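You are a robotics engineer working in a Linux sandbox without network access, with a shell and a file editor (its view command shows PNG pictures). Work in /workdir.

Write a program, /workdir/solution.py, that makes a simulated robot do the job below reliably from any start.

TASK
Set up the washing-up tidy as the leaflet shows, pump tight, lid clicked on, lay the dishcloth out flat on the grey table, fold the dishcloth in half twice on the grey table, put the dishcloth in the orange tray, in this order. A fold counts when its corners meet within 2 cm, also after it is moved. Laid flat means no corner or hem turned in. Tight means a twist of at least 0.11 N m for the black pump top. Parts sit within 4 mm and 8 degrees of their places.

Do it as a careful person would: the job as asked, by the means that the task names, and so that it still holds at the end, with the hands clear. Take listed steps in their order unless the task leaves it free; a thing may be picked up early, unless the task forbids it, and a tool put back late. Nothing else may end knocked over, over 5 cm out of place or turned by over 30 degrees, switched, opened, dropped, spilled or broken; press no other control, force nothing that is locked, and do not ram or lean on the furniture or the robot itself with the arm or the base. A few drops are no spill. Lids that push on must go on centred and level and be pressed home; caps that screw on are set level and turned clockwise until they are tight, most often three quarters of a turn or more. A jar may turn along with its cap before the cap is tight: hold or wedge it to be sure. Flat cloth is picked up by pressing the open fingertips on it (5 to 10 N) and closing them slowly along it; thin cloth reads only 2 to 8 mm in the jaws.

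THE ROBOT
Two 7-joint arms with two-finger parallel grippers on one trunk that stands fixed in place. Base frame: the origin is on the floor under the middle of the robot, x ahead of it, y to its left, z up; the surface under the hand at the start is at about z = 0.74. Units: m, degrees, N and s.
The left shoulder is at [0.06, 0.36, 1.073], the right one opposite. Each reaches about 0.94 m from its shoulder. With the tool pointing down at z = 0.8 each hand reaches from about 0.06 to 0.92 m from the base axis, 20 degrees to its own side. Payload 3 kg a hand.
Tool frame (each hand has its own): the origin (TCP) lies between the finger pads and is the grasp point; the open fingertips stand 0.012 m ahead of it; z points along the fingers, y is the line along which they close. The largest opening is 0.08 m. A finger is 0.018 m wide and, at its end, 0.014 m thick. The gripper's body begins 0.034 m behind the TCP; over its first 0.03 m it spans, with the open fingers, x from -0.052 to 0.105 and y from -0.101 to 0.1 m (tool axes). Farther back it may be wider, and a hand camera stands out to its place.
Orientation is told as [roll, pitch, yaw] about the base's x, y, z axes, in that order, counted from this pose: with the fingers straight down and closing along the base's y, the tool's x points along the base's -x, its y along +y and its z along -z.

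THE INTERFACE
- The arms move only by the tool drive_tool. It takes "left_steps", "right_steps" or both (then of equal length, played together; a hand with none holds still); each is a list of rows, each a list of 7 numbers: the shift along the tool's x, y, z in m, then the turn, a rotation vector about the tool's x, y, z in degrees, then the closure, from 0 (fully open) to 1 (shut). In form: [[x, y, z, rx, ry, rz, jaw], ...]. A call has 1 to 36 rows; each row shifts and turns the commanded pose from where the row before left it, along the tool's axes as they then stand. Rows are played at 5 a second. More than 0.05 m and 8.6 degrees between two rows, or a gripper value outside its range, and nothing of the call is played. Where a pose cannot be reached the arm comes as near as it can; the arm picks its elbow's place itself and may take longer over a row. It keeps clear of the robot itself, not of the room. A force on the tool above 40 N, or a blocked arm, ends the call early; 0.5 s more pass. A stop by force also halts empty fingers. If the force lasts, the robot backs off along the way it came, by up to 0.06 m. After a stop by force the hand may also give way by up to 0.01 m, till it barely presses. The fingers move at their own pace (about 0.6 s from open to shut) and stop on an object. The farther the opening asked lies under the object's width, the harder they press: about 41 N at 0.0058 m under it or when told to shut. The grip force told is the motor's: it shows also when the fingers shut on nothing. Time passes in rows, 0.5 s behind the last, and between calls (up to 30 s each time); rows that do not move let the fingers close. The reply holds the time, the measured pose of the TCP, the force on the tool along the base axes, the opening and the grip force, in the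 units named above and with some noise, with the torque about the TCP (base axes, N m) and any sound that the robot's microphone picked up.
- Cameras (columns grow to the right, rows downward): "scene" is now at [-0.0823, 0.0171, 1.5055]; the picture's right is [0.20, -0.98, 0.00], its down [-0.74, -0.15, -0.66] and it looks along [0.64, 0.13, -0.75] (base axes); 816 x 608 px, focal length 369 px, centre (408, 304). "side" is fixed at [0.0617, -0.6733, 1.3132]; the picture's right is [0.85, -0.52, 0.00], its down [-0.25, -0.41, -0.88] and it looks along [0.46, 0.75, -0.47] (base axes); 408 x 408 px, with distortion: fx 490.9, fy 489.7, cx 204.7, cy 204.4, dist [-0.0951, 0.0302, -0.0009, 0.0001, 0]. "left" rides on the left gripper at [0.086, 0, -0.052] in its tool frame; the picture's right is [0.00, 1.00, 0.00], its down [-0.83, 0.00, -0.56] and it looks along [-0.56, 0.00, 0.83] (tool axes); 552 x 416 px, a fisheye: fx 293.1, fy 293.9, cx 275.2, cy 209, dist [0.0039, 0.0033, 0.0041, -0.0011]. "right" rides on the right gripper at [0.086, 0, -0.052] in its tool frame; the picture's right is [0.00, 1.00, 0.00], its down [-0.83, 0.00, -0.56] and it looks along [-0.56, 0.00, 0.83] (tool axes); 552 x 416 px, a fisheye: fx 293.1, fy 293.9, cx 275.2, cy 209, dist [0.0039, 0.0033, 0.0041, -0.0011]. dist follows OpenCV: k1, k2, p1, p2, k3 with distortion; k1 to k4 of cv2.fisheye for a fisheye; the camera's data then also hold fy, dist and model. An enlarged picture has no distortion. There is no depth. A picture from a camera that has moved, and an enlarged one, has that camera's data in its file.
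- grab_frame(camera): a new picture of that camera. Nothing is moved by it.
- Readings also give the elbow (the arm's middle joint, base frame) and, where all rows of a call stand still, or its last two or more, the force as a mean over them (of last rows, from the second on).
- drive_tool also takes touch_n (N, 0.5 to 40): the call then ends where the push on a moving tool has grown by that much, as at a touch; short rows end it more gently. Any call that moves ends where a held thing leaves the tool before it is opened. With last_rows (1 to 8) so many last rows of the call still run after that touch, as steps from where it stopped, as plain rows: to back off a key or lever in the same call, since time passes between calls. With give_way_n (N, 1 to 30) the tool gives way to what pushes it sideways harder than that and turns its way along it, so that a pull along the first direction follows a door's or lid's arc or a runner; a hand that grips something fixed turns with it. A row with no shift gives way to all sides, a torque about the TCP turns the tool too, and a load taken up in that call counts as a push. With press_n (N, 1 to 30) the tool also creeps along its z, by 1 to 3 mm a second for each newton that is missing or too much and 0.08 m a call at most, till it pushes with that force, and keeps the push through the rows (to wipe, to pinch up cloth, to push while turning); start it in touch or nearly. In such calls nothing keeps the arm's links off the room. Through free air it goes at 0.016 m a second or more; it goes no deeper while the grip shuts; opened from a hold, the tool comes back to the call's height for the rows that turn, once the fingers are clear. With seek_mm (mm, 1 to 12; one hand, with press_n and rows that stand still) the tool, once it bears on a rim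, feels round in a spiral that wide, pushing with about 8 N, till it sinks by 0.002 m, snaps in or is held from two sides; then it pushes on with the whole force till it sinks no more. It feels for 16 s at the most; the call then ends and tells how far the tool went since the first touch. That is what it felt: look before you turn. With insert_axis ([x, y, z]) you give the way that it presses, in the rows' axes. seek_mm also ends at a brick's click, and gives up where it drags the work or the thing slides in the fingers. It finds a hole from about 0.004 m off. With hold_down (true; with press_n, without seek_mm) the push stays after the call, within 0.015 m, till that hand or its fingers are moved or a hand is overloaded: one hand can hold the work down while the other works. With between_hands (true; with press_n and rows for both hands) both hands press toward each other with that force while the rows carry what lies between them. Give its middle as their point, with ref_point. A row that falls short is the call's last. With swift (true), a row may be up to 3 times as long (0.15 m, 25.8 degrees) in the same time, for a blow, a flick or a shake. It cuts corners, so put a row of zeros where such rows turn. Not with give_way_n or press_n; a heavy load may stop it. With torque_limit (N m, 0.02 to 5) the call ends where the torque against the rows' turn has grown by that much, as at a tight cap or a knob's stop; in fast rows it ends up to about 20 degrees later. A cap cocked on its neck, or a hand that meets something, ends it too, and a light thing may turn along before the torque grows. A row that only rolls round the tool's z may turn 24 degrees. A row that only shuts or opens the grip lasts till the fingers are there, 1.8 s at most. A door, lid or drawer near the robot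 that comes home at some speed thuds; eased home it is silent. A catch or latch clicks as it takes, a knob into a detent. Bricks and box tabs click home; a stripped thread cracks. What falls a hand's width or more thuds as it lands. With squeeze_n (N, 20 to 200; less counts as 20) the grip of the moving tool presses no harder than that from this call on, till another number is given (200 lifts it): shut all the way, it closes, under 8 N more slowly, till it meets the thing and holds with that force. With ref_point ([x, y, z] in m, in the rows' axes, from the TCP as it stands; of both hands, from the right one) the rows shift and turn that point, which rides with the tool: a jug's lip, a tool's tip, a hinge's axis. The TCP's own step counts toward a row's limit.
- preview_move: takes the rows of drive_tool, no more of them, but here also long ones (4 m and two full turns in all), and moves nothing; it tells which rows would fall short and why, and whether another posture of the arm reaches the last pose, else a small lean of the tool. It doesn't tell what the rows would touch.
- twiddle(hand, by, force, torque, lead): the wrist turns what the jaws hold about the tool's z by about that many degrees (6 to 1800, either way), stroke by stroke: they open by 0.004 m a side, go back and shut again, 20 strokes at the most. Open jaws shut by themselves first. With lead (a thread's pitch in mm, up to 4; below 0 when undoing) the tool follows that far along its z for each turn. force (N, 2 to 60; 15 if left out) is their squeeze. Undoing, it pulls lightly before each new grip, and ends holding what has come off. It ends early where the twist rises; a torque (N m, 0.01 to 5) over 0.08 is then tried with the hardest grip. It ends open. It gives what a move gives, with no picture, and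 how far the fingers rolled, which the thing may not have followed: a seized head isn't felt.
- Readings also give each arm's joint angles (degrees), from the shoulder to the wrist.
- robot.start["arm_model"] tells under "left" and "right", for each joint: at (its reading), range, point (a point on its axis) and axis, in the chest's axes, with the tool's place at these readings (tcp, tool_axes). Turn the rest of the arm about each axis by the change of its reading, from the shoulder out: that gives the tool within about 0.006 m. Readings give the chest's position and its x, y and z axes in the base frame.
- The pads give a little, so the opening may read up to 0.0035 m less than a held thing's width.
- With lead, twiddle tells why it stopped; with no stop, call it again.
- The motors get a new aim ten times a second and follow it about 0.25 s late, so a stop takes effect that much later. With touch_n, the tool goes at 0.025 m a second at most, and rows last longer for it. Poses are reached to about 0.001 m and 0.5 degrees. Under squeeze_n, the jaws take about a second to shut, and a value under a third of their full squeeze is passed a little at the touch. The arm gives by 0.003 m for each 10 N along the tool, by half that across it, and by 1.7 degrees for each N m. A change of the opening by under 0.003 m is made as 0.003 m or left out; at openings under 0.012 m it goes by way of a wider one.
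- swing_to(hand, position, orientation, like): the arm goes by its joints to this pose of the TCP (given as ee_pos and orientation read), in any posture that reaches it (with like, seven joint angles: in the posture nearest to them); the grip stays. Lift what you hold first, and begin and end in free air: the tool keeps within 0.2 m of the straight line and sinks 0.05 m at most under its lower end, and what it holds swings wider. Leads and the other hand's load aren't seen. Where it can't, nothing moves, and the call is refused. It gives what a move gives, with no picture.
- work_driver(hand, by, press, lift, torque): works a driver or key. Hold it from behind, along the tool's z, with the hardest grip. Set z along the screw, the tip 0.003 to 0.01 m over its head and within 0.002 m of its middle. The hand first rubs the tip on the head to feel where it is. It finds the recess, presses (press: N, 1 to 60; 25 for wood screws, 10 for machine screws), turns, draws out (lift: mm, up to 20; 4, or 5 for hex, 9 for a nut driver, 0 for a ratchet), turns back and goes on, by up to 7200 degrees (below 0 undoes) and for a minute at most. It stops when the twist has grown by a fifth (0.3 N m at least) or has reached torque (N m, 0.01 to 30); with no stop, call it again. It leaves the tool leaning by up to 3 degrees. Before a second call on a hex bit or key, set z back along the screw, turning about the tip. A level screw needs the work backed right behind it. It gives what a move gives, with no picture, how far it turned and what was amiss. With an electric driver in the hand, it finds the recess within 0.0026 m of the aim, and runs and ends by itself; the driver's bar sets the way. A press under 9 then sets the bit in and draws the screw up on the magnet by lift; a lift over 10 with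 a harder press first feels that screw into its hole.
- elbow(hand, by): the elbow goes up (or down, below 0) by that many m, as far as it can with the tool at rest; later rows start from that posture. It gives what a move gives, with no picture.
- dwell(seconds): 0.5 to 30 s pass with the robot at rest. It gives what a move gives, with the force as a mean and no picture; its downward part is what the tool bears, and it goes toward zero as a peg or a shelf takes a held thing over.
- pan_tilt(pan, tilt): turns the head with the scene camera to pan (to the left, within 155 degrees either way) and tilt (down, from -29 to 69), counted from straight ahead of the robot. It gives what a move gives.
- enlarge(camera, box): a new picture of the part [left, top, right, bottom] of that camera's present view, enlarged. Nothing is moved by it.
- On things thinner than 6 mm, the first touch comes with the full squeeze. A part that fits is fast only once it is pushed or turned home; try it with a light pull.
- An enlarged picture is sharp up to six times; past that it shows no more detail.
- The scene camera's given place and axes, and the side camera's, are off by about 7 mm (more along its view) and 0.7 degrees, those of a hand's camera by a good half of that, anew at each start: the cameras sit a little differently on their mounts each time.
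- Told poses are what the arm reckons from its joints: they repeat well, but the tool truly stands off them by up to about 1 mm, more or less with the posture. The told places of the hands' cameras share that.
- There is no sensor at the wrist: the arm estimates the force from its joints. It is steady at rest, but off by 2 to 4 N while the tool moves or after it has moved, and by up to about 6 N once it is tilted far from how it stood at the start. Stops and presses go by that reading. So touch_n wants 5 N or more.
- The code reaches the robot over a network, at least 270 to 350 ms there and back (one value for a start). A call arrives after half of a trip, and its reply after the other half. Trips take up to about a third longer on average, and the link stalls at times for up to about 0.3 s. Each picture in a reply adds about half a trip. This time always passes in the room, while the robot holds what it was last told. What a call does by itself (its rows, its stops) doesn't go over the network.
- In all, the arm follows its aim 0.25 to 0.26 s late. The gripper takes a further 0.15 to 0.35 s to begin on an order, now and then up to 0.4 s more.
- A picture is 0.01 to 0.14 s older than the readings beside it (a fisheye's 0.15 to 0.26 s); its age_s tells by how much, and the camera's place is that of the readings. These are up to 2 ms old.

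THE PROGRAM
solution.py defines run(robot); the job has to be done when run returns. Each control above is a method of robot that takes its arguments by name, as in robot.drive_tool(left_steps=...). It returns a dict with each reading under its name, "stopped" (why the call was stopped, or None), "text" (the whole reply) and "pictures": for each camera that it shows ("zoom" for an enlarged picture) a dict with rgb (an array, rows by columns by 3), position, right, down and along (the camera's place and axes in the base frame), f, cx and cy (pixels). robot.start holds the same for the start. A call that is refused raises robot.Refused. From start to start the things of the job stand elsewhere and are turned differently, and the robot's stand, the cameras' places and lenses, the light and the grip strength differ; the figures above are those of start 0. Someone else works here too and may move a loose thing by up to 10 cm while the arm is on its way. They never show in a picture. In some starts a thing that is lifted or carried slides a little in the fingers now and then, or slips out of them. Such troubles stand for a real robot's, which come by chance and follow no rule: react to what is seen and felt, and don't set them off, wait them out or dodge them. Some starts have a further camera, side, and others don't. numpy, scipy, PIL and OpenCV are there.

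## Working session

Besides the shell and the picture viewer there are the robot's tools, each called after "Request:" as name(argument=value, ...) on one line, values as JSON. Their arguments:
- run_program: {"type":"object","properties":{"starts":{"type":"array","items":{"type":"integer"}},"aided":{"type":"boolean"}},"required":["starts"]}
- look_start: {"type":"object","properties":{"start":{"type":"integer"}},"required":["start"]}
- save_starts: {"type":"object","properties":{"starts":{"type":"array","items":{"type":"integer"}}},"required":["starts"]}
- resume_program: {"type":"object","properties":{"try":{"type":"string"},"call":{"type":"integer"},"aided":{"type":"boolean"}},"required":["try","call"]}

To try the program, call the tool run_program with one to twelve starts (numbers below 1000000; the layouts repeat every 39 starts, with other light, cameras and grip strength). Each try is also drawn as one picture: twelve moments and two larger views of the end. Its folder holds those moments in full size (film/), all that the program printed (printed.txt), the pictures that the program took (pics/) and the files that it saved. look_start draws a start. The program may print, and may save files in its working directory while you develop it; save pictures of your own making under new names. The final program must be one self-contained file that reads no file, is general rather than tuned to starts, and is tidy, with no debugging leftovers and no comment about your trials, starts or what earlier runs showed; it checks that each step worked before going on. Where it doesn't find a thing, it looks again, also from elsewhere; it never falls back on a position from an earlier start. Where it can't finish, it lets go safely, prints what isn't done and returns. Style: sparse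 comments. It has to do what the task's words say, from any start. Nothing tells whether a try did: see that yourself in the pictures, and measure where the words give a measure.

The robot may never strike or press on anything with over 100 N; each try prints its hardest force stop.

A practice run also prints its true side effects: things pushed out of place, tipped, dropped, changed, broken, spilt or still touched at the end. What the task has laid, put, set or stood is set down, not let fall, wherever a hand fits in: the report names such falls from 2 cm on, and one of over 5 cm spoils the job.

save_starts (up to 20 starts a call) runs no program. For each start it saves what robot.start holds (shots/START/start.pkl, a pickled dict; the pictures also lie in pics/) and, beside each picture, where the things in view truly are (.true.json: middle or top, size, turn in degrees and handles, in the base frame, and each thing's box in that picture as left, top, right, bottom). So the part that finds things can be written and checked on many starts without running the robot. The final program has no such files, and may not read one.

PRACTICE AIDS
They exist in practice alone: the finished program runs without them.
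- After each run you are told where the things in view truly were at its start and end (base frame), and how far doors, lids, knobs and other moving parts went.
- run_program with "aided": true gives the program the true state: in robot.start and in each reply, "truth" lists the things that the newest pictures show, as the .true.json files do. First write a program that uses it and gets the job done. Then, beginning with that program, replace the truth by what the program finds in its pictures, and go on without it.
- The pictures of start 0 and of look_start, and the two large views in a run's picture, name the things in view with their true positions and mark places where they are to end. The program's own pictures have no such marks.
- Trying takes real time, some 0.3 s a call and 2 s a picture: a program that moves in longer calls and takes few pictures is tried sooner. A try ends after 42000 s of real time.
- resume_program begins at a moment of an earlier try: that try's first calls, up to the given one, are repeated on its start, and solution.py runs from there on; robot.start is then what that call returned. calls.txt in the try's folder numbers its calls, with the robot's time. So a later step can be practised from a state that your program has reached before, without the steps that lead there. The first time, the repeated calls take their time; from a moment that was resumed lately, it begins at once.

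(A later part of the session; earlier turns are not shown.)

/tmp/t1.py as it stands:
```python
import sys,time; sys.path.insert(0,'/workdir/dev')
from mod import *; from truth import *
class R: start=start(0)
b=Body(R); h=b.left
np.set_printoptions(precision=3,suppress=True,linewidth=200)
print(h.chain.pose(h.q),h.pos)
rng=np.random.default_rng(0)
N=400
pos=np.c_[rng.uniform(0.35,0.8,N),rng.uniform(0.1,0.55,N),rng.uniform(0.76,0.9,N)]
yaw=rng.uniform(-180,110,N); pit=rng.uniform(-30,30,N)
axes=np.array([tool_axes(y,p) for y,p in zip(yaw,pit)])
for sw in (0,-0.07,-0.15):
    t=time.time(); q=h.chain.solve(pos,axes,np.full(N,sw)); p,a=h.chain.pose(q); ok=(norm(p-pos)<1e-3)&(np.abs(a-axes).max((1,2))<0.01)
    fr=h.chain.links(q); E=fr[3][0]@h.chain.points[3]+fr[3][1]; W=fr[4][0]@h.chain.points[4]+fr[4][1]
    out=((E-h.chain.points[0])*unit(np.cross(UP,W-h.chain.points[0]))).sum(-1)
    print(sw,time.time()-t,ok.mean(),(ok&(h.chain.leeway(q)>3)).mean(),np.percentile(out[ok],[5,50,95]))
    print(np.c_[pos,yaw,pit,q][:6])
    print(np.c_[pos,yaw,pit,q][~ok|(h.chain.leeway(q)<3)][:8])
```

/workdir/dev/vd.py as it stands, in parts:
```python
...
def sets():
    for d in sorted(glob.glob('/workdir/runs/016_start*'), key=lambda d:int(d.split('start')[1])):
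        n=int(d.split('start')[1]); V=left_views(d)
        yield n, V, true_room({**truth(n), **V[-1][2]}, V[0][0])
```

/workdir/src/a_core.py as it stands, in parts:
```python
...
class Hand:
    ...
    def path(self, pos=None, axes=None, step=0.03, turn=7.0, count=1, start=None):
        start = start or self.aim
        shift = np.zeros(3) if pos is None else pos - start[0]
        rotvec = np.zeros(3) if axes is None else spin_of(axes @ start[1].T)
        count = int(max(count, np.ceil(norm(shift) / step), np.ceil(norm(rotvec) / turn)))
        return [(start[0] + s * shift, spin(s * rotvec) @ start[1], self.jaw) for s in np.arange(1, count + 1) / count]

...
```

```bash
cd /workdir; cat dev/x2.py dev/x0.py dev/x.py dev/devhead.py dev/vd.py dev/data.py
```

```text
Step = namedtuple('Step', 'pos axes gap')


def refined(pos, axes):
    """Paths (first index along them) with poses put in between so that no step is long."""
    more_pos, more_axes = [pos[0]], [axes[0]]
    for i in range(len(pos) - 1):
        shift, turn = pos[i + 1] - pos[i], spin_of(axes[i + 1] @ np.swapaxes(axes[i], -1, -2))
        count = int(np.ceil(max(norm(shift).max() / 0.04, norm(turn).max() / 10)))
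        for share in np.arange(1, count + 1) / max(count, 1):
            more_pos.append(pos[i] + share * shift)
            more_axes.append(spin(share * turn) @ axes[i])
    return np.array(more_pos), np.array(more_axes)


def choose(job, candidates, rise=0.07):
    """candidates: {hand: [(cost, [Step], tag)]}; the cheapest courses that the arms can follow together."""
    solids, plans = job.solids(), []
    for hand, courses in candidates.items():
        options = [(steps[0].pos, steps[0].axes, cost, n) for n, (cost, steps, _) in enumerate(courses)]
        stations = hand.stations(options, solids, courses[0][1][0].gap, rise, alone=True, keep=len(options))
        if not stations: return 99, None
        pos, axes = (np.array([[step[i] for step in courses[s.tag][1]] for s in stations]).swapaxes(0, 1) for i in range(2))
        pos, axes = np.concatenate([[pos[0] + rise / 2 * UP], pos]), np.concatenate([axes[:1], axes])
        pos, axes = refined(pos, axes)
        q, fine = hand.chain.follow(np.array([s.q for s in stations]), pos, axes)
        hulls = hand.hull(q[np.linspace(0, len(q) - 1, 14).astype(int)])
        room = np.minimum(clearance(solids[1:], hand.chain.spheres(q)) / 2, clearance(solids[1:], carried(PALM, pos, axes))).min(0)
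        cost = (np.array([s.cost for s in stations]) + np.maximum(20 - hand.chain.leeway(q).min(0), 0) / 10 + np.maximum(50 - q[..., 3].min(0), 0) / 6
                + 20 * (1 - fine.mean(0)) + 20 * ~fine.all(0) + crowding(room) + 20 * (room < 0.002))
        keep = np.argsort(cost)[:24]
        plans.append(([(stations[i], *courses[stations[i].tag][1:]) for i in keep], cost[keep], hulls[:, keep]))
    if len(plans) == 1:
        return plans[0][1][0], dict(zip(candidates, plans[0][0]))
    (firsts, first_cost, first_hulls), (seconds, second_cost, second_hulls) = plans
    apart = np.array([separation(first_hulls[:, i, None], second_hulls).min(0) for i in range(len(firsts))])
    cost = first_cost[:, None] + second_cost + crowding(apart / 2) + 40 * (apart < 0.004)
    i, j = np.unravel_index(cost.argmin(), cost.shape)
    log('   apart %.3f' % apart[i, j])
    return cost[i, j], dict(zip(candidates, (firsts[i], seconds[j])))


def arrive(job, plan):
    job.body.play({h: [(h.aim.pos, h.aim.axes, 1 - steps[0].gap / OPEN)] for h, (_, steps, _) in plan.items()})
    middle = np.mean([station.pos for station, *_ in plan.values()], 0)
    for n, hand in enumerate(sorted(plan, key=lambda h: h.side)):
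        if n == 0: job.park(hand.other)
        station = plan[hand][0]
        aside = station.above + 0.04 * unit(at_height(station.pos - middle, 0)) + 0.02 * UP
        q = hand.chain.approach(station.q, aside, station.axes, 5)
        if len(plan) == 2 and norm(hand.chain.pose(q)[0] - aside) < 0.001 and q[3] > 30:
            station = station._replace(above=aside, q=q)
        hand.swing([station], job.solids())
    job.duet({h: [(s.above, s.axes), (s.pos, s.axes)] for h, (s, *_) in plan.items()}, step=0.025)


def perform(job, plan, first, last, step=0.02, turn=7.0, jaw=0.01, **options):
    paths = {h: [] for h in plan}
    for goals in zip(*(steps[first:last] for _, steps, _ in plan.values())):
        starts = {h: paths[h][-1] if paths[h] else (*h.aim, h.jaw) for h in plan}
        count = max(max(len(h.path(g.pos, g.axes, step, turn, start=starts[h])), np.ceil(abs(OPEN * (1 - starts[h][2]) - g.gap) / jaw)) for h, g in zip(plan, goals))
        for h, g in zip(plan, goals):
            way = h.path(g.pos, g.axes, step, turn, count, starts[h])
            paths[h] += [(p, a, j) for (p, a, _), j in zip(way, np.linspace(starts[h][2], 1 - g.gap / OPEN, len(way) + 1)[1:])]
    return job.body.play(paths, **options)


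def slide(job, start, end, turn, thick, force=4, gap=0.07):
    plans = []
    for hand in job.hands:
        courses = [(0, [Step(at_height(start + s * (end - start), TABLE + 0.028), tool_axes(yaw + s * turn), gap) for s in np.linspace(0, 1, 9)], yaw) for yaw in np.arange(-180, 180, 30.0)]
        plans.append(choose(job, {hand: courses}))
    cost, plan = min(plans, key=lambda p: p[0])
    (hand, (station, steps, yaw)), = plan.items()
    log('   slide', hand.name, yaw, 'cost %.1f' % cost)
    arrive(job, plan)
    job.thick = thick
    job.bear({hand: start}, force)
    job.duet({hand: [(at_height(s.pos, hand.aim.pos[2]), s.axes) for s in steps[1:]]}, step=0.012, turn=6, check=False)
    hand.move(hand.aim.pos + 0.08 * UP, step=0.02)


def scoop_course(tip, inward, overhang, flip, tilt=35, depth=0.018):
    d = heading(inward)
    axes = tilted(inward, flip, tilt)
    sine, cosine = np.sin(np.radians(tilt)), np.cos(np.radians(tilt))
    lower = lambda s, h, gap: Step(at_height(tip, TABLE + h) + s * d - 0.012 * axes[:, 2] + gap / 2 * (cosine * d + sine * UP), axes, gap)
    under, sunk, rest = depth * sine, min(0.027, 0.078 * sine - 0.014), overhang + 0.004 - depth
    top = (overhang + 0.004 - rest * sine, 0.004 + rest * cosine)
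    return [lower(-0.01, 0.025, 0.078), lower(-0.01, -sunk, 0.078), lower(under, -sunk, 0.078), lower(under, -0.012, 0.078), lower(0.6 * under + 0.4 * top[0], 0.002, 0.078),
            lower(*top, 0.06), lower(*top, 0.014), lower(*top, 0)]


def tilted(inward, flip, tilt):
    return spin(tilt * np.cross(heading(inward), UP)) @ tool_axes(inward + flip)


def page_course(tip, inward, overhang, goal, length, flip, lean, tilt=35, depth=0.018, end_tilt=35):
    end_height, short = max(0.028, 0.0011 * end_tilt), depth + 0.007 - 0.012 * np.sin(np.radians(end_tilt))
    turned = lambda a: tilted(inward, flip, a)
    steps = scoop_course(tip, inward, overhang, flip, tilt, depth)
    tip, goal = at_height(tip, TABLE), at_height(goal, TABLE); span = norm(goal - tip); way = unit(goal - tip)
    for s, h, a in [(-0.72, 0.5, tilt), (-0.35, 0.75, 22), (0, 0.82, 0), (0.35, 0.72, -0.6 * end_tilt), (0.62, 0.48, -end_tilt)]:
        steps.append(Step(tip + (1 + s) * span / 2 * way + h * length / 2 * UP, turned(a), 0))
    end = goal - short * way + end_height * UP
    steps += [Step(end, turned(-end_tilt), 0), Step(end, turned(-end_tilt), 0.014), Step(end, turned(-end_tilt), 0.022),
              Step(end + 0.04 * way + 0.004 * UP, turned(-0.8 * end_tilt), 0.022), Step(end + 0.045 * way + 0.07 * UP, turned(-0.5 * end_tilt), 0.022)]
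    return steps


def carry_course(tip, inward, overhang, goal, direction, flip, tilt=35, depth=0.026, end_tilt=35):
    """The held corner ends at goal, with the packet along `direction` from it (the same side up)."""
    steps = scoop_course(tip, inward, overhang, flip, tilt, depth)
    d, e, start = heading(inward), heading(direction), steps[-1].pos
    direction = inward + wrap(direction - inward)
    at = lambda s, h, a, gap=0: Step(at_height(goal + s * e, TABLE + h), tilted(direction, flip, a), gap)
    steps += [Step(start + 0.04 * d + 0.08 * UP, steps[0].axes, 0), Step(start + 0.13 * d + 0.22 * UP, tilted(inward, flip, 20), 0),
              at(0.21, 0.25, 20), at(0.2, 0.2, 30), at(0.13, 0.14, end_tilt), at(0.07, 0.085, end_tilt), at(0.024, 0.04, end_tilt),
              at(0.024, 0.04, end_tilt, 0.014), at(0.024, 0.042, end_tilt, 0.026), at(-0.02, 0.055, end_tilt, 0.026), at(-0.02, 0.12, end_tilt, 0.026)]
    return steps


def carry(job, tip, tray, sides):
    """sides: the packet's long and short side as vectors from the tip."""
    diagonal = sides[0] + sides[1]
    courses = []
    for sign in (1, -1):
        turn = bearing(sign * tray.axes[:, 1]) - bearing(sides[0])
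        new = spin(turn * UP) @ diagonal
        for flip in (-90, 90):
            courses.append((abs(wrap(turn)) / 90, carry_course(tip, bearing(diagonal), job.room.front - tip[0], tray.pos - new / 2, bearing(new), flip), (round(wrap(turn)), flip)))
    job.ignored = ('tray',)
    cost, plan = min((choose(job, {h: courses}, 0.03) for h in job.hands), key=lambda p: p[0])
    print('carry cost %.1f' % cost, plan and {h.name: p[2] for h, p in plan.items()})
    if cost > 19: raise Trouble('no plan')
    hand = list(plan)[0]
    arrive(job, plan)
    perform(job, plan, 1, 3, step=0.012, touch_n=10); snap(job, hand, 'under'); state(job, 'under')
    perform(job, plan, 3, 6, step=0.005); snap(job, hand, 'raised'); state(job, 'raised')
    perform(job, plan, 6, 8, step=0.006); job.body.play({h: h.path(count=2) for h in plan}); snap(job, hand, 'shut'); state(job, 'shut')
    print('   gaps', [h.gap for h in plan])
    perform(job, plan, 8, 11, step=0.025); state(job, 'hang'); job.scene('hang')
    perform(job, plan, 11, 15, step=0.015); snap(job, hand, 'end'); state(job, 'end')
    perform(job, plan, 15, 19, step=0.012); snap(job, hand, 'free'); return state(job, 'free')


def page(job, tag, tips, goals, length, leans=(0,), **kw):
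    """tips, goals: left first"""
    plans = []
    for hands in ([job.hands] if len(tips) == 2 else [(h,) for h in job.hands]):
        plans.append(choose(job, {h: [(abs(lean) / 15 + (35 - et) / 10, page_course(t, 0, job.room.front - t[0], g, length, flip, lean, end_tilt=et, **kw), (flip, lean, et)) for flip in (-90, 90) for lean in leans for et in (35, 25, 15, 5)] for h, t, g in zip(hands, tips, goals)}, 0.03))
    cost, plan = min(plans, key=lambda p: p[0])
    print(tag, plan and [np.round(p[0].q) for p in plan.values()], 'cost %.1f' % cost, plan and {h.name: p[2] for h, p in plan.items()})
    if cost > 19: raise Trouble('no plan')
    hand = list(plan)[0]
    arrive(job, plan)
    perform(job, plan, 1, 3, step=0.012, touch_n=10); snap(job, hand, 'under'); state(job, 'under')
    perform(job, plan, 3, 6, step=0.005); snap(job, hand, 'raised'); state(job, 'raised')
    perform(job, plan, 6, 8, step=0.006); job.body.play({h: h.path(count=2) for h in plan}); snap(job, hand, 'shut'); state(job, 'shut')
    print('   gaps', [h.gap for h in plan])
    perform(job, plan, 8, 11); snap(job, hand, 'top'); state(job, 'top')
    perform(job, plan, 11, 14, step=0.015); snap(job, hand, 'end'); state(job, 'end')
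    perform(job, plan, 14, 18, step=0.012); snap(job, hand, 'free'); return state(job, 'free')
def setup(robot):
    resumed(robot)
    body, room = Body(robot), Room()
    robot.start.pop('pictures', None)
    eyes = TrueEyes(body, room); eyes.look('scene')
    t = next(t for t in __import__('json').load(open('/workdir/shots/%d/pics/000_scene.true.json' % (start_no() % 39)))['things'] if t['name'] == 'grey table')
    eyes.take({'truth': [t]}, None)
    room.cloth = np.zeros((0, 4))
    return body, room, Laundry(body, room)


def state(job, tag):
    job.body.call('grab_frame', camera='scene')
    C, op = cloth_truth()
    D = norm(C[:, None] - C) * 1000
    print('%-12s open %.2f top %2.0f' % (tag, op, 1000 * (_LOG['truth']['dishcloth']['top_z'] - TABLE)), ' '.join('(%4.0f %4.0f %3.0f)' % tuple(q) for q in 1000 * (C - TABLE * UP)),
          '| 03 %.0f 12 %.0f 01 %.0f 32 %.0f max %.0f' % (D[0, 3], D[1, 2], D[0, 1], D[3, 2], D.max()))
    return C


def peek(job, hand, target, frm, lean=50, distance=0.24, park=False):
    """Oblique close-up from the bearing `frm`."""
    options = []
    for l in (lean, lean - 10, lean - 20):
        for d in (0, 15, -15, 30, -30):
            for axes in (tool_axes(frm + 180 + d, 22 - l), tool_axes(frm + d, 22 + l)):
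                options.append((target - axes @ (distance * CLEAR_SIGHT + LENS_AT), axes, abs(l - lean) / 10 + abs(d) / 15, None))
    try:
        if park: job.park(hand.other)
        hand.swing(hand.stations(options, job.room.solids(), hand.gap, 0.0), job.room.solids())
    except Trouble as e:
        print('no peek', e); return
    p = job.body.call('enlarge', camera=hand.name, box=[110, 0, 440, 295])['pictures']['zoom']
    job.n += 1; cv2.imwrite('top%02d.png' % job.n, cv2.resize(np.asarray(p['rgb'])[..., ::-1], (460, 460)))


def iron(job, hand, points, yaw, gap, force):
    """Presses at each point; the jaws close along yaw."""
    hand.set_gap(gap)
    options = [(at_height(points[0], TABLE + 0.03), tool_axes(yaw + t), 0, None) for t in (-90, 90)]
    hand.swing(hand.stations(options, job.solids(), gap, 0.06), job.solids())
    way = []
    for p in points:
        low = TABLE + 0.0135 + job.thick - GIVE * force
        way += [(at_height(p, TABLE + 0.052), None), (at_height(p, TABLE + 0.024), None), (at_height(p, low), None), (at_height(p, low), None), (at_height(p, TABLE + 0.052), None)]
    job.duet({hand: way}, step=0.012, check=False)
    job.rise([hand])


def solo(job, hand, pos, inward, opening, force):
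    options = [(at_height(pos, TABLE + 0.021), tool_axes(inward + t), 0, None) for t in (-90, 90)]
    hand.set_gap(opening)
    hand.swing(hand.stations(options, job.solids(), opening, 0.07), job.solids())
    job.duet({hand: [(at_height(pos, TABLE + 0.034 + job.thick), None), (at_height(pos, TABLE + 0.026 + job.thick), None)]}, step=0.025)
    job.bear({hand: pos}, force)
    job.body.play({hand: [(hand.aim.pos, hand.aim.axes, 1 - (0.014 + share * (opening - 0.014)) * (share > 0) / OPEN) for share in np.linspace(1, 0, 9)[1:]]})
    if hand.gap > 0.012: hand.move(count=2)
    print('held', hand.gap)
def run(robot):
    body, room, job = setup(robot)
    left, right = job.hands
    job.lane = 0.0
    try:
        C = state(job, 'fold1')
        a, b = (C[0] + C[3]) / 2, (C[1] + C[2]) / 2
        u = unit(at_height(b - a, 0)); v = np.cross(UP, u); v *= -np.sign(v[0])
        centre = (a + b) / 2 + 0.08 * v
        turn = wrap(-bearing(u), 180)
        slide(job, centre, vec(room.front - 0.02 + norm(b - a) / 2, job.lane, TABLE), turn, 0.002)
        C = state(job, 'turned'); v = spin(turn * UP) @ v
        a, b = sorted([(C[0] + C[3]) / 2, (C[1] + C[2]) / 2], key=lambda p: p[0])
        C = page(job, 'fold2', [a + 0.055 * v], [b + 0.055 * v], 0.275)
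        job.survey('fold2', at_height(C.mean(0) + 0.08 * v - vec(0.06, 0, 0), TABLE), 0.34)
        tip = at_height(C.mean(0), TABLE); sides = np.array([0.165 * v, -0.137 * unit(at_height(b - a, 0))])
        turn = wrap(-bearing(sides.sum(0))); new = sides @ spin(turn * UP).T
        slide(job, tip + sides.sum(0) / 2, vec(room.front - 0.032, 0.07, TABLE) + new.sum(0) / 2, turn, 0.005)
        C = state(job, 'corner')
        home = upright((0.556, -0.181, TABLE), -96)
        room.things.setdefault('tray', upright((0.945, -0.189, TABLE), -90))
        job.slide_tray(home)
        C = carry(job, at_height(C.mean(0), TABLE), home, new)
        job.survey('moved', home.pos, 0.34)
    except Trouble as e:
        print('TROUBLE', e)
    print('ended', time.strftime('%H:%M:%S'))
import os, sys, time, pickle
_LOG = {'f': None, 't0': time.time(), 'n': 0, 'truth': {}, 'rec': []}
def log(*a):
    if _LOG['f'] is None:
        _LOG['f'] = open('log.txt', 'w', buffering=1) if 'runs' in os.getcwd() else sys.stdout
        np.set_printoptions(precision=4, suppress=True, linewidth=220)
    print(*a, file=_LOG['f'])
def start_no():
    return int(os.getcwd().split('start')[-1].split('_')[0])
def trace(body, control, arguments, reply):
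    _LOG['n'] += 1
    for t in reply.get('truth', []) or []:
        _LOG['truth'][t['name']] = t
    opts = {k: (np.round(v, 3).tolist() if isinstance(v, (list, float)) else v) for k, v in arguments.items() if not k.endswith('_steps') and k not in ('like', 'position', 'orientation', 'hand', 'insert_axis')}
    hands = [h for h in (body.left, body.right) if h.name + '_steps' in arguments or arguments.get('hand') == h.name]
    n = [len(v) for k, v in arguments.items() if k.endswith('_steps')][:1]
    known = ('stopped', 'text', 't', 'chest position', 'chest axes', 'head pan, tilt', 'pictures', 'truth', 'taken')
    extra = {k: v for k, v in reply.items() if k not in known and not k.startswith(('left', 'right', 'stopped'))}
    s = ' '.join('%s%s o%s F%s T%s g%.4f' % (h.name[0].upper(), h.pos.tolist(), reply[h.name + '_orientation'], h.force.tolist(), np.round(h.torque, 2).tolist(), h.gap) for h in hands if h.name + '_ee_pos' in reply)
    extra.update({k[-10:]: v for k, v in reply.items() if k.endswith('mean force') and any(k.startswith(h.name) for h in hands) and 'press_n' in arguments})
    log('  #%d t%.1f %s%s %s %s %s %s' % (_LOG['n'], reply.get('t', -1), control[:5], n or '', opts or '', s.replace(', ', ','), 'STOP:' + reply['stopped'].split('; the comm')[0].replace('stopped in ', '').replace('the force on the tool changed by as much as was asked', 'touch') if reply.get('stopped') else '', extra or ''))
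    _LOG['rec'].append((control, arguments, {k: v for k, v in reply.items() if k != 'pictures'}))
    if 'runs' in os.getcwd():
        with open('rec.pkl', 'ab') as f: pickle.dump(_LOG['rec'][-1], f)
def resumed(robot):
    """Fills in what a resumed start lacks; tells whether this is a resumed run."""
    if 'arm_model' in robot.start and robot.start.get('t', 0) == 0: return False
    s = pickle.load(open('/workdir/shots/0/start.pkl', 'rb'))
    log('resumed with', [k for k in robot.start if not k.startswith(('left', 'right'))])
    robot.start.setdefault('arm_model', s['arm_model'])
    return True
"""Views of run 016 with the true poses."""
import sys,glob; sys.path.insert(0,'/workdir/dev')
import numpy as np, mod, data, pic
from mod import *
from truth import truth
def true_room(T, picture=None):
    class B: pass
    room=Room(); e=TrueEyes.__new__(TrueEyes); e.room=room; e.take({'truth':list(T.values())}, picture); return room
def left_views(d, last=4):
    out=[]
    for p,c,a,T,r in data.shots(d):
        if a.get('camera')=='left' and c=='enlarge': out.append((pic.load(p), tool_axes(*r['left_orientation'][::-1]), T))
    return out[:last]
def sets():
    for d in sorted(glob.glob('/workdir/runs/016_start*'), key=lambda d:int(d.split('start')[1])):
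        n=int(d.split('start')[1]); V=left_views(d)
        yield n, V, true_room({**truth(n), **V[-1][2]}, V[0][0])
"""Pictures of earlier tries with their truth and the hand's pose."""
import glob,pickle,sys,numpy as np
sys.path.insert(0,'/workdir/dev')
import pic
def recs(d):
    f=open(d+'/rec.pkl','rb');R=[]
    while 1:
        try:R.append(pickle.load(f))
        except EOFError: return R
def shots(d):
    """(path, control, arguments, truth by name, last readings)"""
    P=[p for p in sorted(glob.glob(d+'/pics/*.png')) if '/000_' not in p]; out=[]; last={}; T={}
    for c,a,r in recs(d):
        last.update({k:v for k,v in r.items() if k.startswith(('left','right'))})
        if c in('enlarge','grab_frame'):
            T={**T,**{t['name']:t for t in r.get('truth',[])}}
            out.append((P[len(out)],c,a,T,dict(last)))
    return out
```

```bash
cd /workdir; cat dev/asm0.py; cat dev/fake.py dev/t1.py dev/v1.py; sed -n '/^def run/,$p' dev/cl3.py
```

```text
# Grip heights over the part's foot, and how far the foot goes into its seat.
GRIPS = {'bottle': (0.069, 0.074), 'dish': (0.029,), 'brush': (0.052,), 'tin': (0.052, 0.062), 'lid': (0.0185,)}
WIDTH = {'bottle': 0.05, 'dish': 0.056, 'brush': 0.032, 'tin': 0.044, 'lid': 0.045, 'pump': 0.034}
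SINK = {'bottle': 0.016, 'dish': 0.016, 'brush': 0.024, 'tin': 0.016, 'lid': 0.006}
YAWS = np.arange(-180, 180, 10.0)
RISE = 0.12


class Assembly:
    def __init__(self, body, room, eyes):
        self.body, self.room, self.eyes, self.hand = body, room, eyes, body.left

    def park(self, hand, pos):
        options = [(vec(pos), tool_axes(yaw), abs(yaw) / 50, None) for yaw in (0, -20, 20)]
        hand.swing(hand.stations(options, self.room.solids(), hand.gap, 0.0), self.room.solids())

    def stations_at(self, name, foot, pitch, gap, heights, rise=RISE, holder=None):
        options = [(foot + h * UP, tool_axes(yaw, pitch), 30 * (h - heights[0]), (pitch, h)) for yaw in YAWS for h in heights]
        near = solids_of(name, upright(foot))
        return self.hand.stations(options, self.room.solids(name, holder), gap, rise, near=near, margin=0.0005 if holder else 0.003)

    def plan_carry(self, name):
        best = None
        for pitch in (0, 10, -10, 20, -20, 30, -30, 40, -40):
            if best and best[0] < abs(pitch) / 10:
                break
            for h in GRIPS[name]:
                h += 0.009 * abs(np.sin(np.radians(pitch))) * (name in ('dish', 'lid'))
                picks = self.stations_at(name, self.room.things[name].pos, pitch, min(WIDTH[name] + 0.02, OPEN), [h])
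                puts = picks and self.put_stations(name, pitch, h)
                if puts:
                    cost = abs(pitch) / 10 + picks[0].cost + puts[0].cost + 30 * (h - GRIPS[name][0])
                    if not best or cost < best[0]:
                        best = cost, picks
        if not best:
            raise Trouble(f'the {name} cannot be reached')
        log('plan', name, round(best[0], 2), best[1][0].tag, 'room %.4f' % best[1][0].room, np.round(best[1][0].q))
        return best[1]

    def put_stations(self, name, pitch, h):
        holder = {'brush': 'dish', 'lid': 'tin'}.get(name, 'base')
        return self.stations_at(name, self.room.seat(name), pitch, WIDTH[name] + 0.008, [h], holder=holder)

    def pick(self, name, stations):
        hand, room = self.hand, self.room
        hand.set_gap(min(WIDTH[name] + 0.02, OPEN))
        station = hand.swing(stations, room.solids())
        was = room.things[name]
        self.eyes.look()
        hand.move(station.pos + 0.06 * UP, touch_n=8)
        self.eyes.look()
        if norm(room.things[name].pos - was.pos) > 0.004:
            hand.move(station.above)
            return None
        if hand.move(station.pos, touch_n=8)['stopped']:
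            raise Trouble('touched')
        hand.set_gap(0)
        show(name)
        hand.move(station.above, step=0.02)
        show(name)
        self.held = Pose((was.pos - station.pos) @ station.axes, station.axes.T @ was.axes)
        hand.load = spheres_of(name, self.held)
        room.things.pop(name)
        return station

    def put(self, name, station):
        hand, room = self.hand, self.room
        station = hand.swing(self.put_stations(name, *station.tag), room.solids(), level=12)
        self.eyes.look(); show(name); room.things.pop(name, None)
        pos = room.seat(name) + station.tag[1] * UP
        hand.move(pos + (SINK[name] + 0.012) * UP, station.axes)
        hand.move(pos - 0.006 * UP, touch_n=6, step=0.004)
        log('   short by %.4f' % (hand.pos[2] - pos[2]))
        if hand.pos[2] - pos[2] > 0.003:
            hand.press(10, 10, seek_mm=4)
            log('   short by %.4f' % (hand.pos[2] - pos[2]))
        if name == 'lid':
            for f in (10, 20, 30):
                hand.press(f, 10); show(name, 'tin')
            hand.move(hand.pos + 0.01 * UP, step=0.002); show(name, 'tin')
            hand.move(pos - 0.006 * UP, touch_n=6, step=0.004)
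        hand.set_gap(WIDTH[name] + 0.008)
        hand.load = np.zeros((0, 4))
        hand.move(hand.pos + RISE * UP)
        self.eyes.look(); show(name, 'base')

    def carry(self, name):
        station = None
        while not station:
            station = self.pick(name, self.plan_carry(name))
        self.put(name, station)

    def collar_grips(self, pose, pitch, yaws=YAWS):
        return [(on(pose, (0, 0, 0.062)), pose.axes @ tool_axes(yaw, pitch), 0, (pitch, yaw)) for yaw in yaws]

    def pump_puts(self, pitch, yaw):
        options = [self.collar_grips(upright(self.room.seat('pump'), y), pitch, [yaw])[0] for y in YAWS]
        return self.hand.stations(options, self.room.solids('pump', 'bottle'), 0.06, 0.09, near=solids_of('bottle', self.room.things['bottle']))

    def plan_pump(self):
        pump, best = self.room.things['pump'], None
        lying = pump.axes[2, 2] < 0.7
        level = bearing(np.cross(UP, pump.axes[:, 2]) @ pump.axes) + 90
        for pitch in (45, 35, 55, -45, -35, -55, 25) if lying else (0, 15, -15, 30, -30):
            if best and best[0] < 5:
                break
            options = self.collar_grips(pump, pitch, (level, level + 180) if lying else [y for y in YAWS if abs(wrap(y, 180)) <= 5])
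            picks = self.hand.stations(options, self.room.solids('pump'), 0.054, RISE, near=solids_of('pump', pump), margin=0.0015)
            puts = picks and self.pump_puts(*picks[0].tag)
            log('   pump pitch', pitch, picks and picks[0].cost, puts and puts[0].cost)
            if puts and (not best or picks[0].cost + puts[0].cost < best[0]):
                best = picks[0].cost + puts[0].cost, picks
        if not best:
            raise Trouble('the pump cannot be reached')
        log('plan', 'pump', round(best[0], 2), best[1][0].tag, 'room %.4f' % best[1][0].room, np.round(best[1][0].q))
        return best[1]

    def fit_pump(self):
        hand, room = self.hand, self.room
        station = None
        while not station:
            station = self.pick('pump', self.plan_pump())
        station = hand.swing(self.pump_puts(*station.tag), room.solids())
        self.eyes.look(); show('pump', 'bottle'); room.things.pop('pump', None)
        hand.move(station.pos - 0.02 * UP, touch_n=5, step=0.004); show('pump', 'bottle')
        self.eyes.look()
        hand.press(8, 6); show('pump', 'bottle')
        if abs(station.tag[0]) > 20:
            hand.set_gap(0.06); show('pump', 'bottle')
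            hand.load = np.zeros((0, 4))
            hand.move(hand.pos + 0.09 * UP)
            self.eyes.look(); show('pump', 'bottle')
            pump = room.things['pump']
            pump = upright(at_height(room.things['bottle'].pos, pump.pos[2]), bearing(pump.axes[:, 0]))
            options = self.collar_grips(pump, 0, [y for y in YAWS if abs(wrap(y, 180)) <= 5])
            station = hand.swing(hand.stations(options, room.solids('pump', 'bottle'), 0.06, 0.08), room.solids())
            self.eyes.look()
            hand.move(station.pos, touch_n=6)
            hand.set_gap(0); show('pump', 'bottle')
        mode = start_no() // 39
        top = hand.pos + 0.003 * UP
        hand.move(top - 0.003 * UP); hand.set_gap(0.07)
        start = spin(45 * UP) @ hand.aim.axes
        for stroke in range(9 if mode in (0, 4) else 7):
            top = top - 0.0005 * UP * (stroke < 5)
            hand.move(top, start, turn=8); hand.set_gap(0)
            force = (10, 10, 10, 10, 10, 10, 16, 22, 28)[stroke] if mode in (0, 4) else 22
            hand.move(top - GIVE * force * UP)
            if mode in (0, 4):
                for k in range(1 if stroke < 4 else 4):
                    hand.move(axes=spin((-90 if stroke < 4 else -22.5) * UP) @ hand.aim.axes, turn=5)
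            elif mode == 3 and stroke >= 4:
                log(self.body.call('twiddle', hand='left', by=40, torque=0.15, force=40, lead=2.5)['text'][-400:]); show('pump', 'bottle')
                hand.resync(True, False)
            else:
                hand.move(axes=spin(-90 * UP) @ hand.aim.axes, turn=5, torque_limit={1: 0.12, 2: 0.2, 3: 0.3}[mode])
            hand.move(top); hand.set_gap(0.07)
        hand.set_gap(OPEN)
        hand.move(hand.pos + 0.09 * UP)
        self.eyes.look(); show('pump', 'bottle', 'base')


def run(robot):
    body, room = Body(robot), Room()
    eyes = TrueEyes(body, room)
    job = Assembly(body, room, eyes)
    try:
        job.park(body.right, (0.38, -0.4, 1.1))
        job.park(body.left, (0.42, 0.3, 1.1))
        eyes.look('scene'); eyes.look()
        if start_no() % 39 in (4, 14):
            job.carry('tin'); job.carry('lid')
        else:
            job.carry('bottle'); job.fit_pump()
    except Trouble as e:
        log('TROUBLE', e); print('TROUBLE', e)
"""Kinematic stand-in for the robot: only for catching coding errors and timing plans."""
import sys; sys.path.insert(0,'/workdir/dev')
import numpy as np, mod
from mod import *
from truth import truth, start
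class Fake:
    class Refused(Exception): pass
    def __init__(s,n):
        s.start=dict(start(n)); s.T=truth(n); s.start['truth']=list(s.T.values()); s.b=Body(s); s.t=0; s.first=True
        s.q={h.name:h.q for h in (s.b.left,s.b.right)}; s.gap={'left':0.08,'right':0.08}
    def reply(s):
        r={'t':s.t,'stopped':None,'text':'','pictures':s.start['pictures']}
        for h in (s.b.left,s.b.right):
            p,a=h.chain.pose(s.q[h.name]); n=h.name
            r.update({n+'_ee_pos':p.round(4).tolist(),n+'_orientation':Rotation.from_matrix(a*[-1,1,-1]).as_euler('xyz',degrees=True).round(1).tolist(),n+'_ft_force':[0,0,0],n+'_ft_torque':[0,0,0],n+'_joint angles':s.q[n].round(1).tolist(),n+'_finger_gap':s.gap[n],n+'_grasp_force':0})
        return r
    def swing_to(s,hand,position,orientation,like): s.q[hand]=np.array(like); s.t+=2; return s.reply()
    def drive_tool(s,left_steps=None,right_steps=None,**kw):
        for h,rows in ((s.b.left,left_steps),(s.b.right,right_steps)):
            if not rows: continue
            p,a=h.chain.pose(s.q[h.name])
            for r in rows:
                assert norm(np.array(r[:3]))<0.0501 and (norm(np.array(r[3:6]))<8.6 or abs(r[5])<24.01),r
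                p=p+a@r[:3]; a=a@spin(r[3:6]); s.q[h.name]=h.chain.approach(s.q[h.name],p,a,3); s.gap[h.name]=0.08*(1-r[6])
        s.t+=0.8+0.2*len(left_steps or right_steps); return s.reply()
    def __getattr__(s,n): return lambda **kw: s.reply()
import sys; sys.path.insert(0,'/workdir/dev')
from fake import *
import time,pic,data,glob
flatpic=pic.load(glob.glob('/workdir/runs/015_start14/pics/073*zoom.png')[0]); flatC=None
for n in map(int,sys.argv[1:]):
    print('=====',n)
    mod.start_no=lambda:n
    if n not in mod.STARTS: mod.STARTS.append(n)
    f=Fake(n); f.start['pictures']['zoom']=f.start['pictures']['scene']
    orig=f.drive_tool; st={'n':0}
    def dt(**kw):
        if kw.get('touch_n')==5 and len(kw['left_steps'])>14: kw={k:v[:5] for k,v in kw.items() if 'steps' in k}; stop='touch'
        else: stop=None
        if kw.get('swift'): return f.reply()
        r=orig(**kw); r['stopped']=stop
        for h in('left','right'):
            if r[h+'_finger_gap']<0.001: r[h+'_finger_gap']=0.004
            if r[h+'_ee_pos'][2]<0.756: r[h+'_ft_force']=[0,0,12 if r[h+'_finger_gap']>0.01 else 8]
        return r
    f.drive_tool=dt
    t=f.T['grey table']['top']; x=max(t[0]-0.3525+0.025,0.34); y=t[1]-0.16
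    def rect(c,a,b,d): return np.array([vec(c,TABLE+.001)+i*a/2*heading(d)+j*b/2*heading(d+90) for i,j in((-1,1),(-1,-1),(1,-1),(1,1))])
    flat=rect((x+.165,y),.33,.275,0)
    def state():
        c=f.T['dishcloth']
        if st['n']<3: return np.array(c['own_corners']),0.3
        C=flat.copy()
        if st['n']==3: C[3]+=(-.02,-.02,0); return C,0.9
        if st['n']==4: C[1,2]+=.01; return C,0.98
        return C,0.99
    def ct(say=None):
        if say and say.startswith('pass'): st['n']+=1
        return state()
    class Paint:
        def sample(s,G):
            C=flat; P=np.stack([(G-C[0])@unit(C[1]-C[0]),(G-C[0])@unit(C[3]-C[0])],-1); g=plaid(P)[...,None]
            return ((1-g)*np.array([130,130,130])+g*np.array([55,100,70])).astype(np.float32)
    O=mod.Outline
    class Out(O):
        def __init__(s,v,c): O.__init__(s,v if st['n']<3 else Paint(),c)
    mod.Outline=Out
    mod.cloth_truth=ct; mod.fake_quad=lambda q,s: rect((x+.085,y),.164,.276,0)
    t0=time.time(); mod.run(f); print('cpu %.1f'%(time.time()-t0),'sim %.0f'%f.t); mod.Outline=O
from vd import *
import collections
R=collections.defaultdict(list)
ring=lambda r,z:np.array([vec(r*heading(a)[:2],z) for a in np.arange(0,360,15.)])
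for n,V,room in sets():
    for p,h,T in (V[0],V[3]):
        v=View(p,h); L=np.log(cv2.GaussianBlur(v.rgb,(0,0),1)+4)
        G=ground_grid(vec(room.front+0.2,room.wall-0.25,TABLE),0.15,0.005); t=np.median(v.sample(G,L).reshape(-1,3),0)
        def put(k,P):
            px=v.project(P)
            if px.min()<0 or px.max()>550: return
            c=np.median(v.sample(P[None],L)[0],0)-t; R[k].append((c[0]-c[2],c[0]-c[1],c.mean()))
        R['table'].append((t[0]-t[2],t[0]-t[1],t.mean()))
        for k,name,P in [('base','base',lattice([-.1,-.036,.036,.1],[-.03,.03],[.022])),('well','base',ring(.015,.006)),('bottle','bottle',ring(.019,.08)),('mouth','bottle',ring(.003,.098)),('dish in','dish',ring(.01,.004)),
                         ('lid','lid',ring(.012,.017)),('brush','brush',ring(.006,.06)),('block','block',ring(.019,.056)),('tin in','tin',ring(.008,.075)),('collar','pump',ring(.005,.059)),('tray','tray',ring(.03,.004))]:
            put(k,on(room.things[name],P))
        put('wall',np.array([vec(room.front+x,room.wall+.04,TABLE) for x in np.linspace(0,.3,9)])); put('floor',np.array([vec(room.front-.04,y,TABLE) for y in np.linspace(.2,.5,9)]))
for k,a in R.items(): print('%-8s'%k,len(a),*['%5.2f..%5.2f..%5.2f'%tuple(x) for x in np.percentile(a,[0,50,100],axis=0).T],sep=' | ')
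for n in range(20):
    T=truth(n); t=T['grey table']; l=T.get('tidy leaflet'); b=T.get('tidy base'); p=T.get('black pump top')
    print(n,t['top'],t['yaw'],'leaflet',l and (np.round(np.array(l['centre'])[:2]-t['top'][:2],3),l['yaw']),'base',b and (np.round(np.array(b['centre'])[:2]-t['top'][:2],3),b['yaw']),'pump',p and (p['tilt'],p['centre'][2]))
def run(robot):
    body, room = Body(robot), Room()
    eyes = TrueEyes(body, room)
    k = STARTS.index(start_no())
    try:
        job = Laundry(body, room)
        job.park(body.left); job.park(body.right); eyes.look('scene')
        gather_views(job, room)
        home = room.things['tray']
        job.slide_tray(upright((min(room.front + 0.45, 0.825) + 0.12, job.middle - 0.33, TABLE), 90))
        centre = room.cloth[:, :3].mean(0); room.cloth = np.zeros((0, 4))
        passes, tugs, swept = 0, 0, 0
        for attempt in range(11):
            outline = job.survey('pass%d' % attempt, centre if passes == 0 else None)
            C, op = cloth_truth()
            sheet = Sheet(outline) if op > 0.7 else None
            if sheet and sheet.misfit > 0.26: sheet = None
            off = norm((C - job.offset - sheet.place(CORNERS))[:, :2]) if sheet else np.ones(4)
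            z = C[:, 2] - TABLE - 0.001
            log('RESULT pass', passes, op, norm(C - np.roll(C, 1, 0)).round(3), 'z', (z * 1000).round(), *(['off', (off * 1000).round(), 'misfit %.3f' % sheet.misfit, (sheet.missing() * 1e6).round()] if sheet else []))
            raised = [i for i in range(4) if z[i] > 0.0045 and off[i] < 0.045]
            if op >= 0.94 and raised and swept < 2 and (swept == 0 or off[raised].max() > 0.012):
                for i in raised:
                    log('CHOSEN sweep', i, (k + swept) % 2)
                    p = sheet.place(CORNERS[i]); job.sweep(p + job.offset, bearing(sheet.place(CORNERS[i] + 0.04 * heading(45 + 90 * i)[:2]) - p), (k + swept) % 2)
                swept += 1
                continue
            if op >= 0.975 and off.max() < 0.012 or passes >= 3 and op >= 0.97 and off.max() < 0.02 or passes == 4 or attempt == 10: break
            clean = {}
            for i in range(4):
                near = [c for c in outline.corners if norm((C[i] - job.offset - c.pos)[:2]) < 0.012 and c.misfit < 0.21]
                if sheet and off[i] < 0.012:
                    clean[i] = Tip(at_height(C[i], TABLE), bearing(sheet.place(CORNERS[i] + 0.04 * heading(45 + 90 * i)[:2]) - sheet.place(CORNERS[i])), 0.08)
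                elif near and z[i] < 0.014:
                    clean[i] = Tip(at_height(C[i], TABLE), near[0].inward, near[0].misfit)
            log('   clean', {i: round(t.fill, 2) for i, t in clean.items()})
            if passes == 0 and tugs < 2 and (tugs == 0 or 2 not in clean):
                p = at_height(C[2], TABLE)
                near = (outline.mask > 0) & (norm(outline.grid + job.offset - p) < 0.025)
                out = unit(at_height(p - outline.centre, 0)) + (0.7 if k % 2 else 0.3) * unit(at_height(p - C[1], 0))
                log('CHOSEN tug', unit(out).round(2)); tugs += 1
                job.tug(p + 0.016 * unit(at_height(outline.grid[near].mean(0) + job.offset - p, 0)), (0.05 if k % 4 < 2 else 0.075) * unit(out))
                continue
            pairs = []
            for i in range(4):
                j = (i + 1) % 4; edge = CLOTH[i % 2]; nip = lambda n: 'bis' if n % 2 else 'cross'
                if i in clean and j in clean:
                    pairs.append((3 - 4 * clean[i].fill - 4 * clean[j].fill, [(clean[i], nip(i), i), (clean[j], nip(j), j)], edge))
                for a, b in ((i, j), (j, i)):
                    if a in clean and b not in clean and norm(C[a] - C[b]) > 0.13:
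                        for reach in (0.06, 0.03):
                            tip = hem_point(outline, C[a] - job.offset, C[b] - job.offset, reach)
                            if tip and norm(tip.pos - C[a]) > 0.13:
                                pairs.append((2 * norm(tip.pos - C[a]) - 4 * clean[a].fill, [(clean[a], nip(a), a), (tip._replace(pos=tip.pos + job.offset), 'hem', b)], edge)); break
            tips = outline.tips()
            for a in tips:
                for b in tips:
                    if norm(a.pos - b.pos) > 0.16 and a.pos[1] > b.pos[1]:
                        pairs.append((4 * norm(a.pos - b.pos) - 2.5, [(t._replace(pos=t.pos + job.offset), 'hem', None) for t in (a, b)], CLOTH[0]))
            pairs.sort(key=lambda p: -p[0])
            plans = []
            for score, ends, edge in pairs[:6]:
                for order in (ends, ends[::-1]):
                    cost, plan = job.plan_spread([e[0] for e in order], [NIPS[e[1]] for e in order], outline.centre, edge, 10 if sheet else 25)
                    if plan: log('   option', [e[1:] for e in order], 'score %.2f cost %.1f' % (score, cost))
                    if plan and plan[1]: plans.append((cost - 12 * score, [e[1:] for e in order], plan))
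                if plans and score < 1.5 + pairs[0][0] - 2.5 and min(p[0] for p in plans) + 12 * score < 15: break
            if not plans: raise Trouble('no pair')
            _, chosen, plan = min(plans, key=lambda p: p[0])
            log('CHOSEN', chosen, 'away' if plan[5] else 'toward')
            if job.spread(plan, k % 3 != 0): passes += 1; swept = 0
        if op < 0.9: return

        # fold 1
        for attempt in range(2):
            sheet = Sheet(outline)
            points = sheet.place([(0.02, 0.165), (0.255, 0.165)]) + job.offset
            way = lambda mode: job.laying(0.155, 0.022, job.lane, mode)
            if job.drape('f1', job.plan_drape(points, 0.058, way('edge')), 8, 0.0012, 0.016, [(m, way(m)) for m in ('ramp', 'edge')] if k % 4 == 0 else ()): break
            outline = job.survey('missed')
        else: return
        place = vec(job.near + 0.085, job.lane, TABLE)
        outline = job.survey('fold1', place, distance=0.38); C, op = cloth_truth()
        log('RESULT fold1', (norm(C[:, None] - C) + np.eye(4)).min(1).round(3), op, _LOG['truth']['dishcloth']['top_z'])

        # fold 2
        opening = [0.058, 0.066][k % 2]; force = 8
        y = job.middle - 0.08
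        for attempt in range(3):
            quad = fake_quad(outline.quad(), 1) + job.offset
            mids = (quad + np.roll(quad, -1, 0)) / 2
            a, b = mids[mids[:, 0].argmin()], mids[mids[:, 0].argmax()]
            u = unit(b - a)
            job.thick = 0.002
            way = lambda mode: job.laying(0.125, 0.024, y, mode)
            plan = job.plan_drape(np.array([a + 0.018 * u, b - 0.024 * u]), opening, way('edge'))
            again = [[('ramp', way('ramp')), ('edge', way('edge'))], [('edge', way('edge'))], []][k % 3]
            if job.drape('f2', plan, force, 0.0031 if attempt < 2 else 0.001, [0, 0, 0.016][k // 2 % 3], again): break
            outline = job.survey('missed', place, distance=0.38); opening = [0.07, 0.056][attempt % 2]; force = 11
        else: return
        place = vec(job.near + 0.07, y, TABLE)
        outline = job.survey('fold2', place, distance=0.34); C, op = cloth_truth()
        log('RESULT fold2', '%.3f' % spread_of(C), ((C - C.mean(0))[:, :2] * 1000).round().tolist(), op, _LOG['truth']['dishcloth']['top_z'])

        # carry
        rim, y = max(room.front + 0.02, 0.42), job.middle - 0.275
        job.slide_tray(upright((rim + 0.12, y, TABLE), 90))
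        job.thick = 0.005; job.ignored = ('tray',)
        way = [vec(rim + x, y, TABLE + h) for x, h in [(-0.045, 0.17), (-0.045, 0.133), (0.03, 0.13), (0.1, 0.085), (0.15, 0.042), (0.17, 0.028)]]
        for attempt in range(2):
            force, opening = [(0, 0.066), (6, 0.062)][(k + attempt) % 2]
            plan = job.plan_drape(np.array(job.left_at) + vec(0.002, 0, 0), opening, way)
            if job.drape('carry', plan, force, 0.0031 if attempt == 0 else 0.001, [0.016, -0.02][k // 2 % 2]): break
        job.survey('moved', room.things['tray'].pos, distance=0.34); C, op = cloth_truth()
        log('RESULT moved', '%.3f' % spread_of(C), ((C - C.mean(0))[:, :2] * 1000).round().tolist(), op, _LOG['truth']['dishcloth']['top_z'])
        job.slide_tray(home)
        job.survey('home', room.things['tray'].pos, distance=0.34); C, op = cloth_truth()
        log('RESULT home', '%.3f' % spread_of(C))
    except Trouble as e:
        log('TROUBLE', e); print('TROUBLE', e)


STARTS = [11, 15, 16, 14, 9, 0, 1, 2, 3, 10, 7, 8]
```

```bash
cd /workdir; mkdir -p dev/v; python3 dev/build.py mod src/a_core.py src/b_room.py src/c_view.py dev/aided.py src/e_sheet.py; ls runs/016_start0/pics | head -12; python3 - <<'E'
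import sys; sys.path.insert(0,'dev')
from vd import *
ims=[]
for n,V,room in sets():
    if n in (0,8,10,16):
        ims.append(np.hstack([V[i][0]['rgb'][...,::-1] for i in (0,1,3)]))
cv2.imwrite('dev/v/a.png',cv2.resize(np.vstack(ims),None,fx=.85,fy=.85,interpolation=cv2.INTER_AREA))
E
```

```text
000_left.json
000_left.png
000_right.json
000_right.png
000_scene.json
000_scene.png
000_side.json
000_side.png
003_scene.json
003_scene.png
005_zoom.json
005_zoom.png
```

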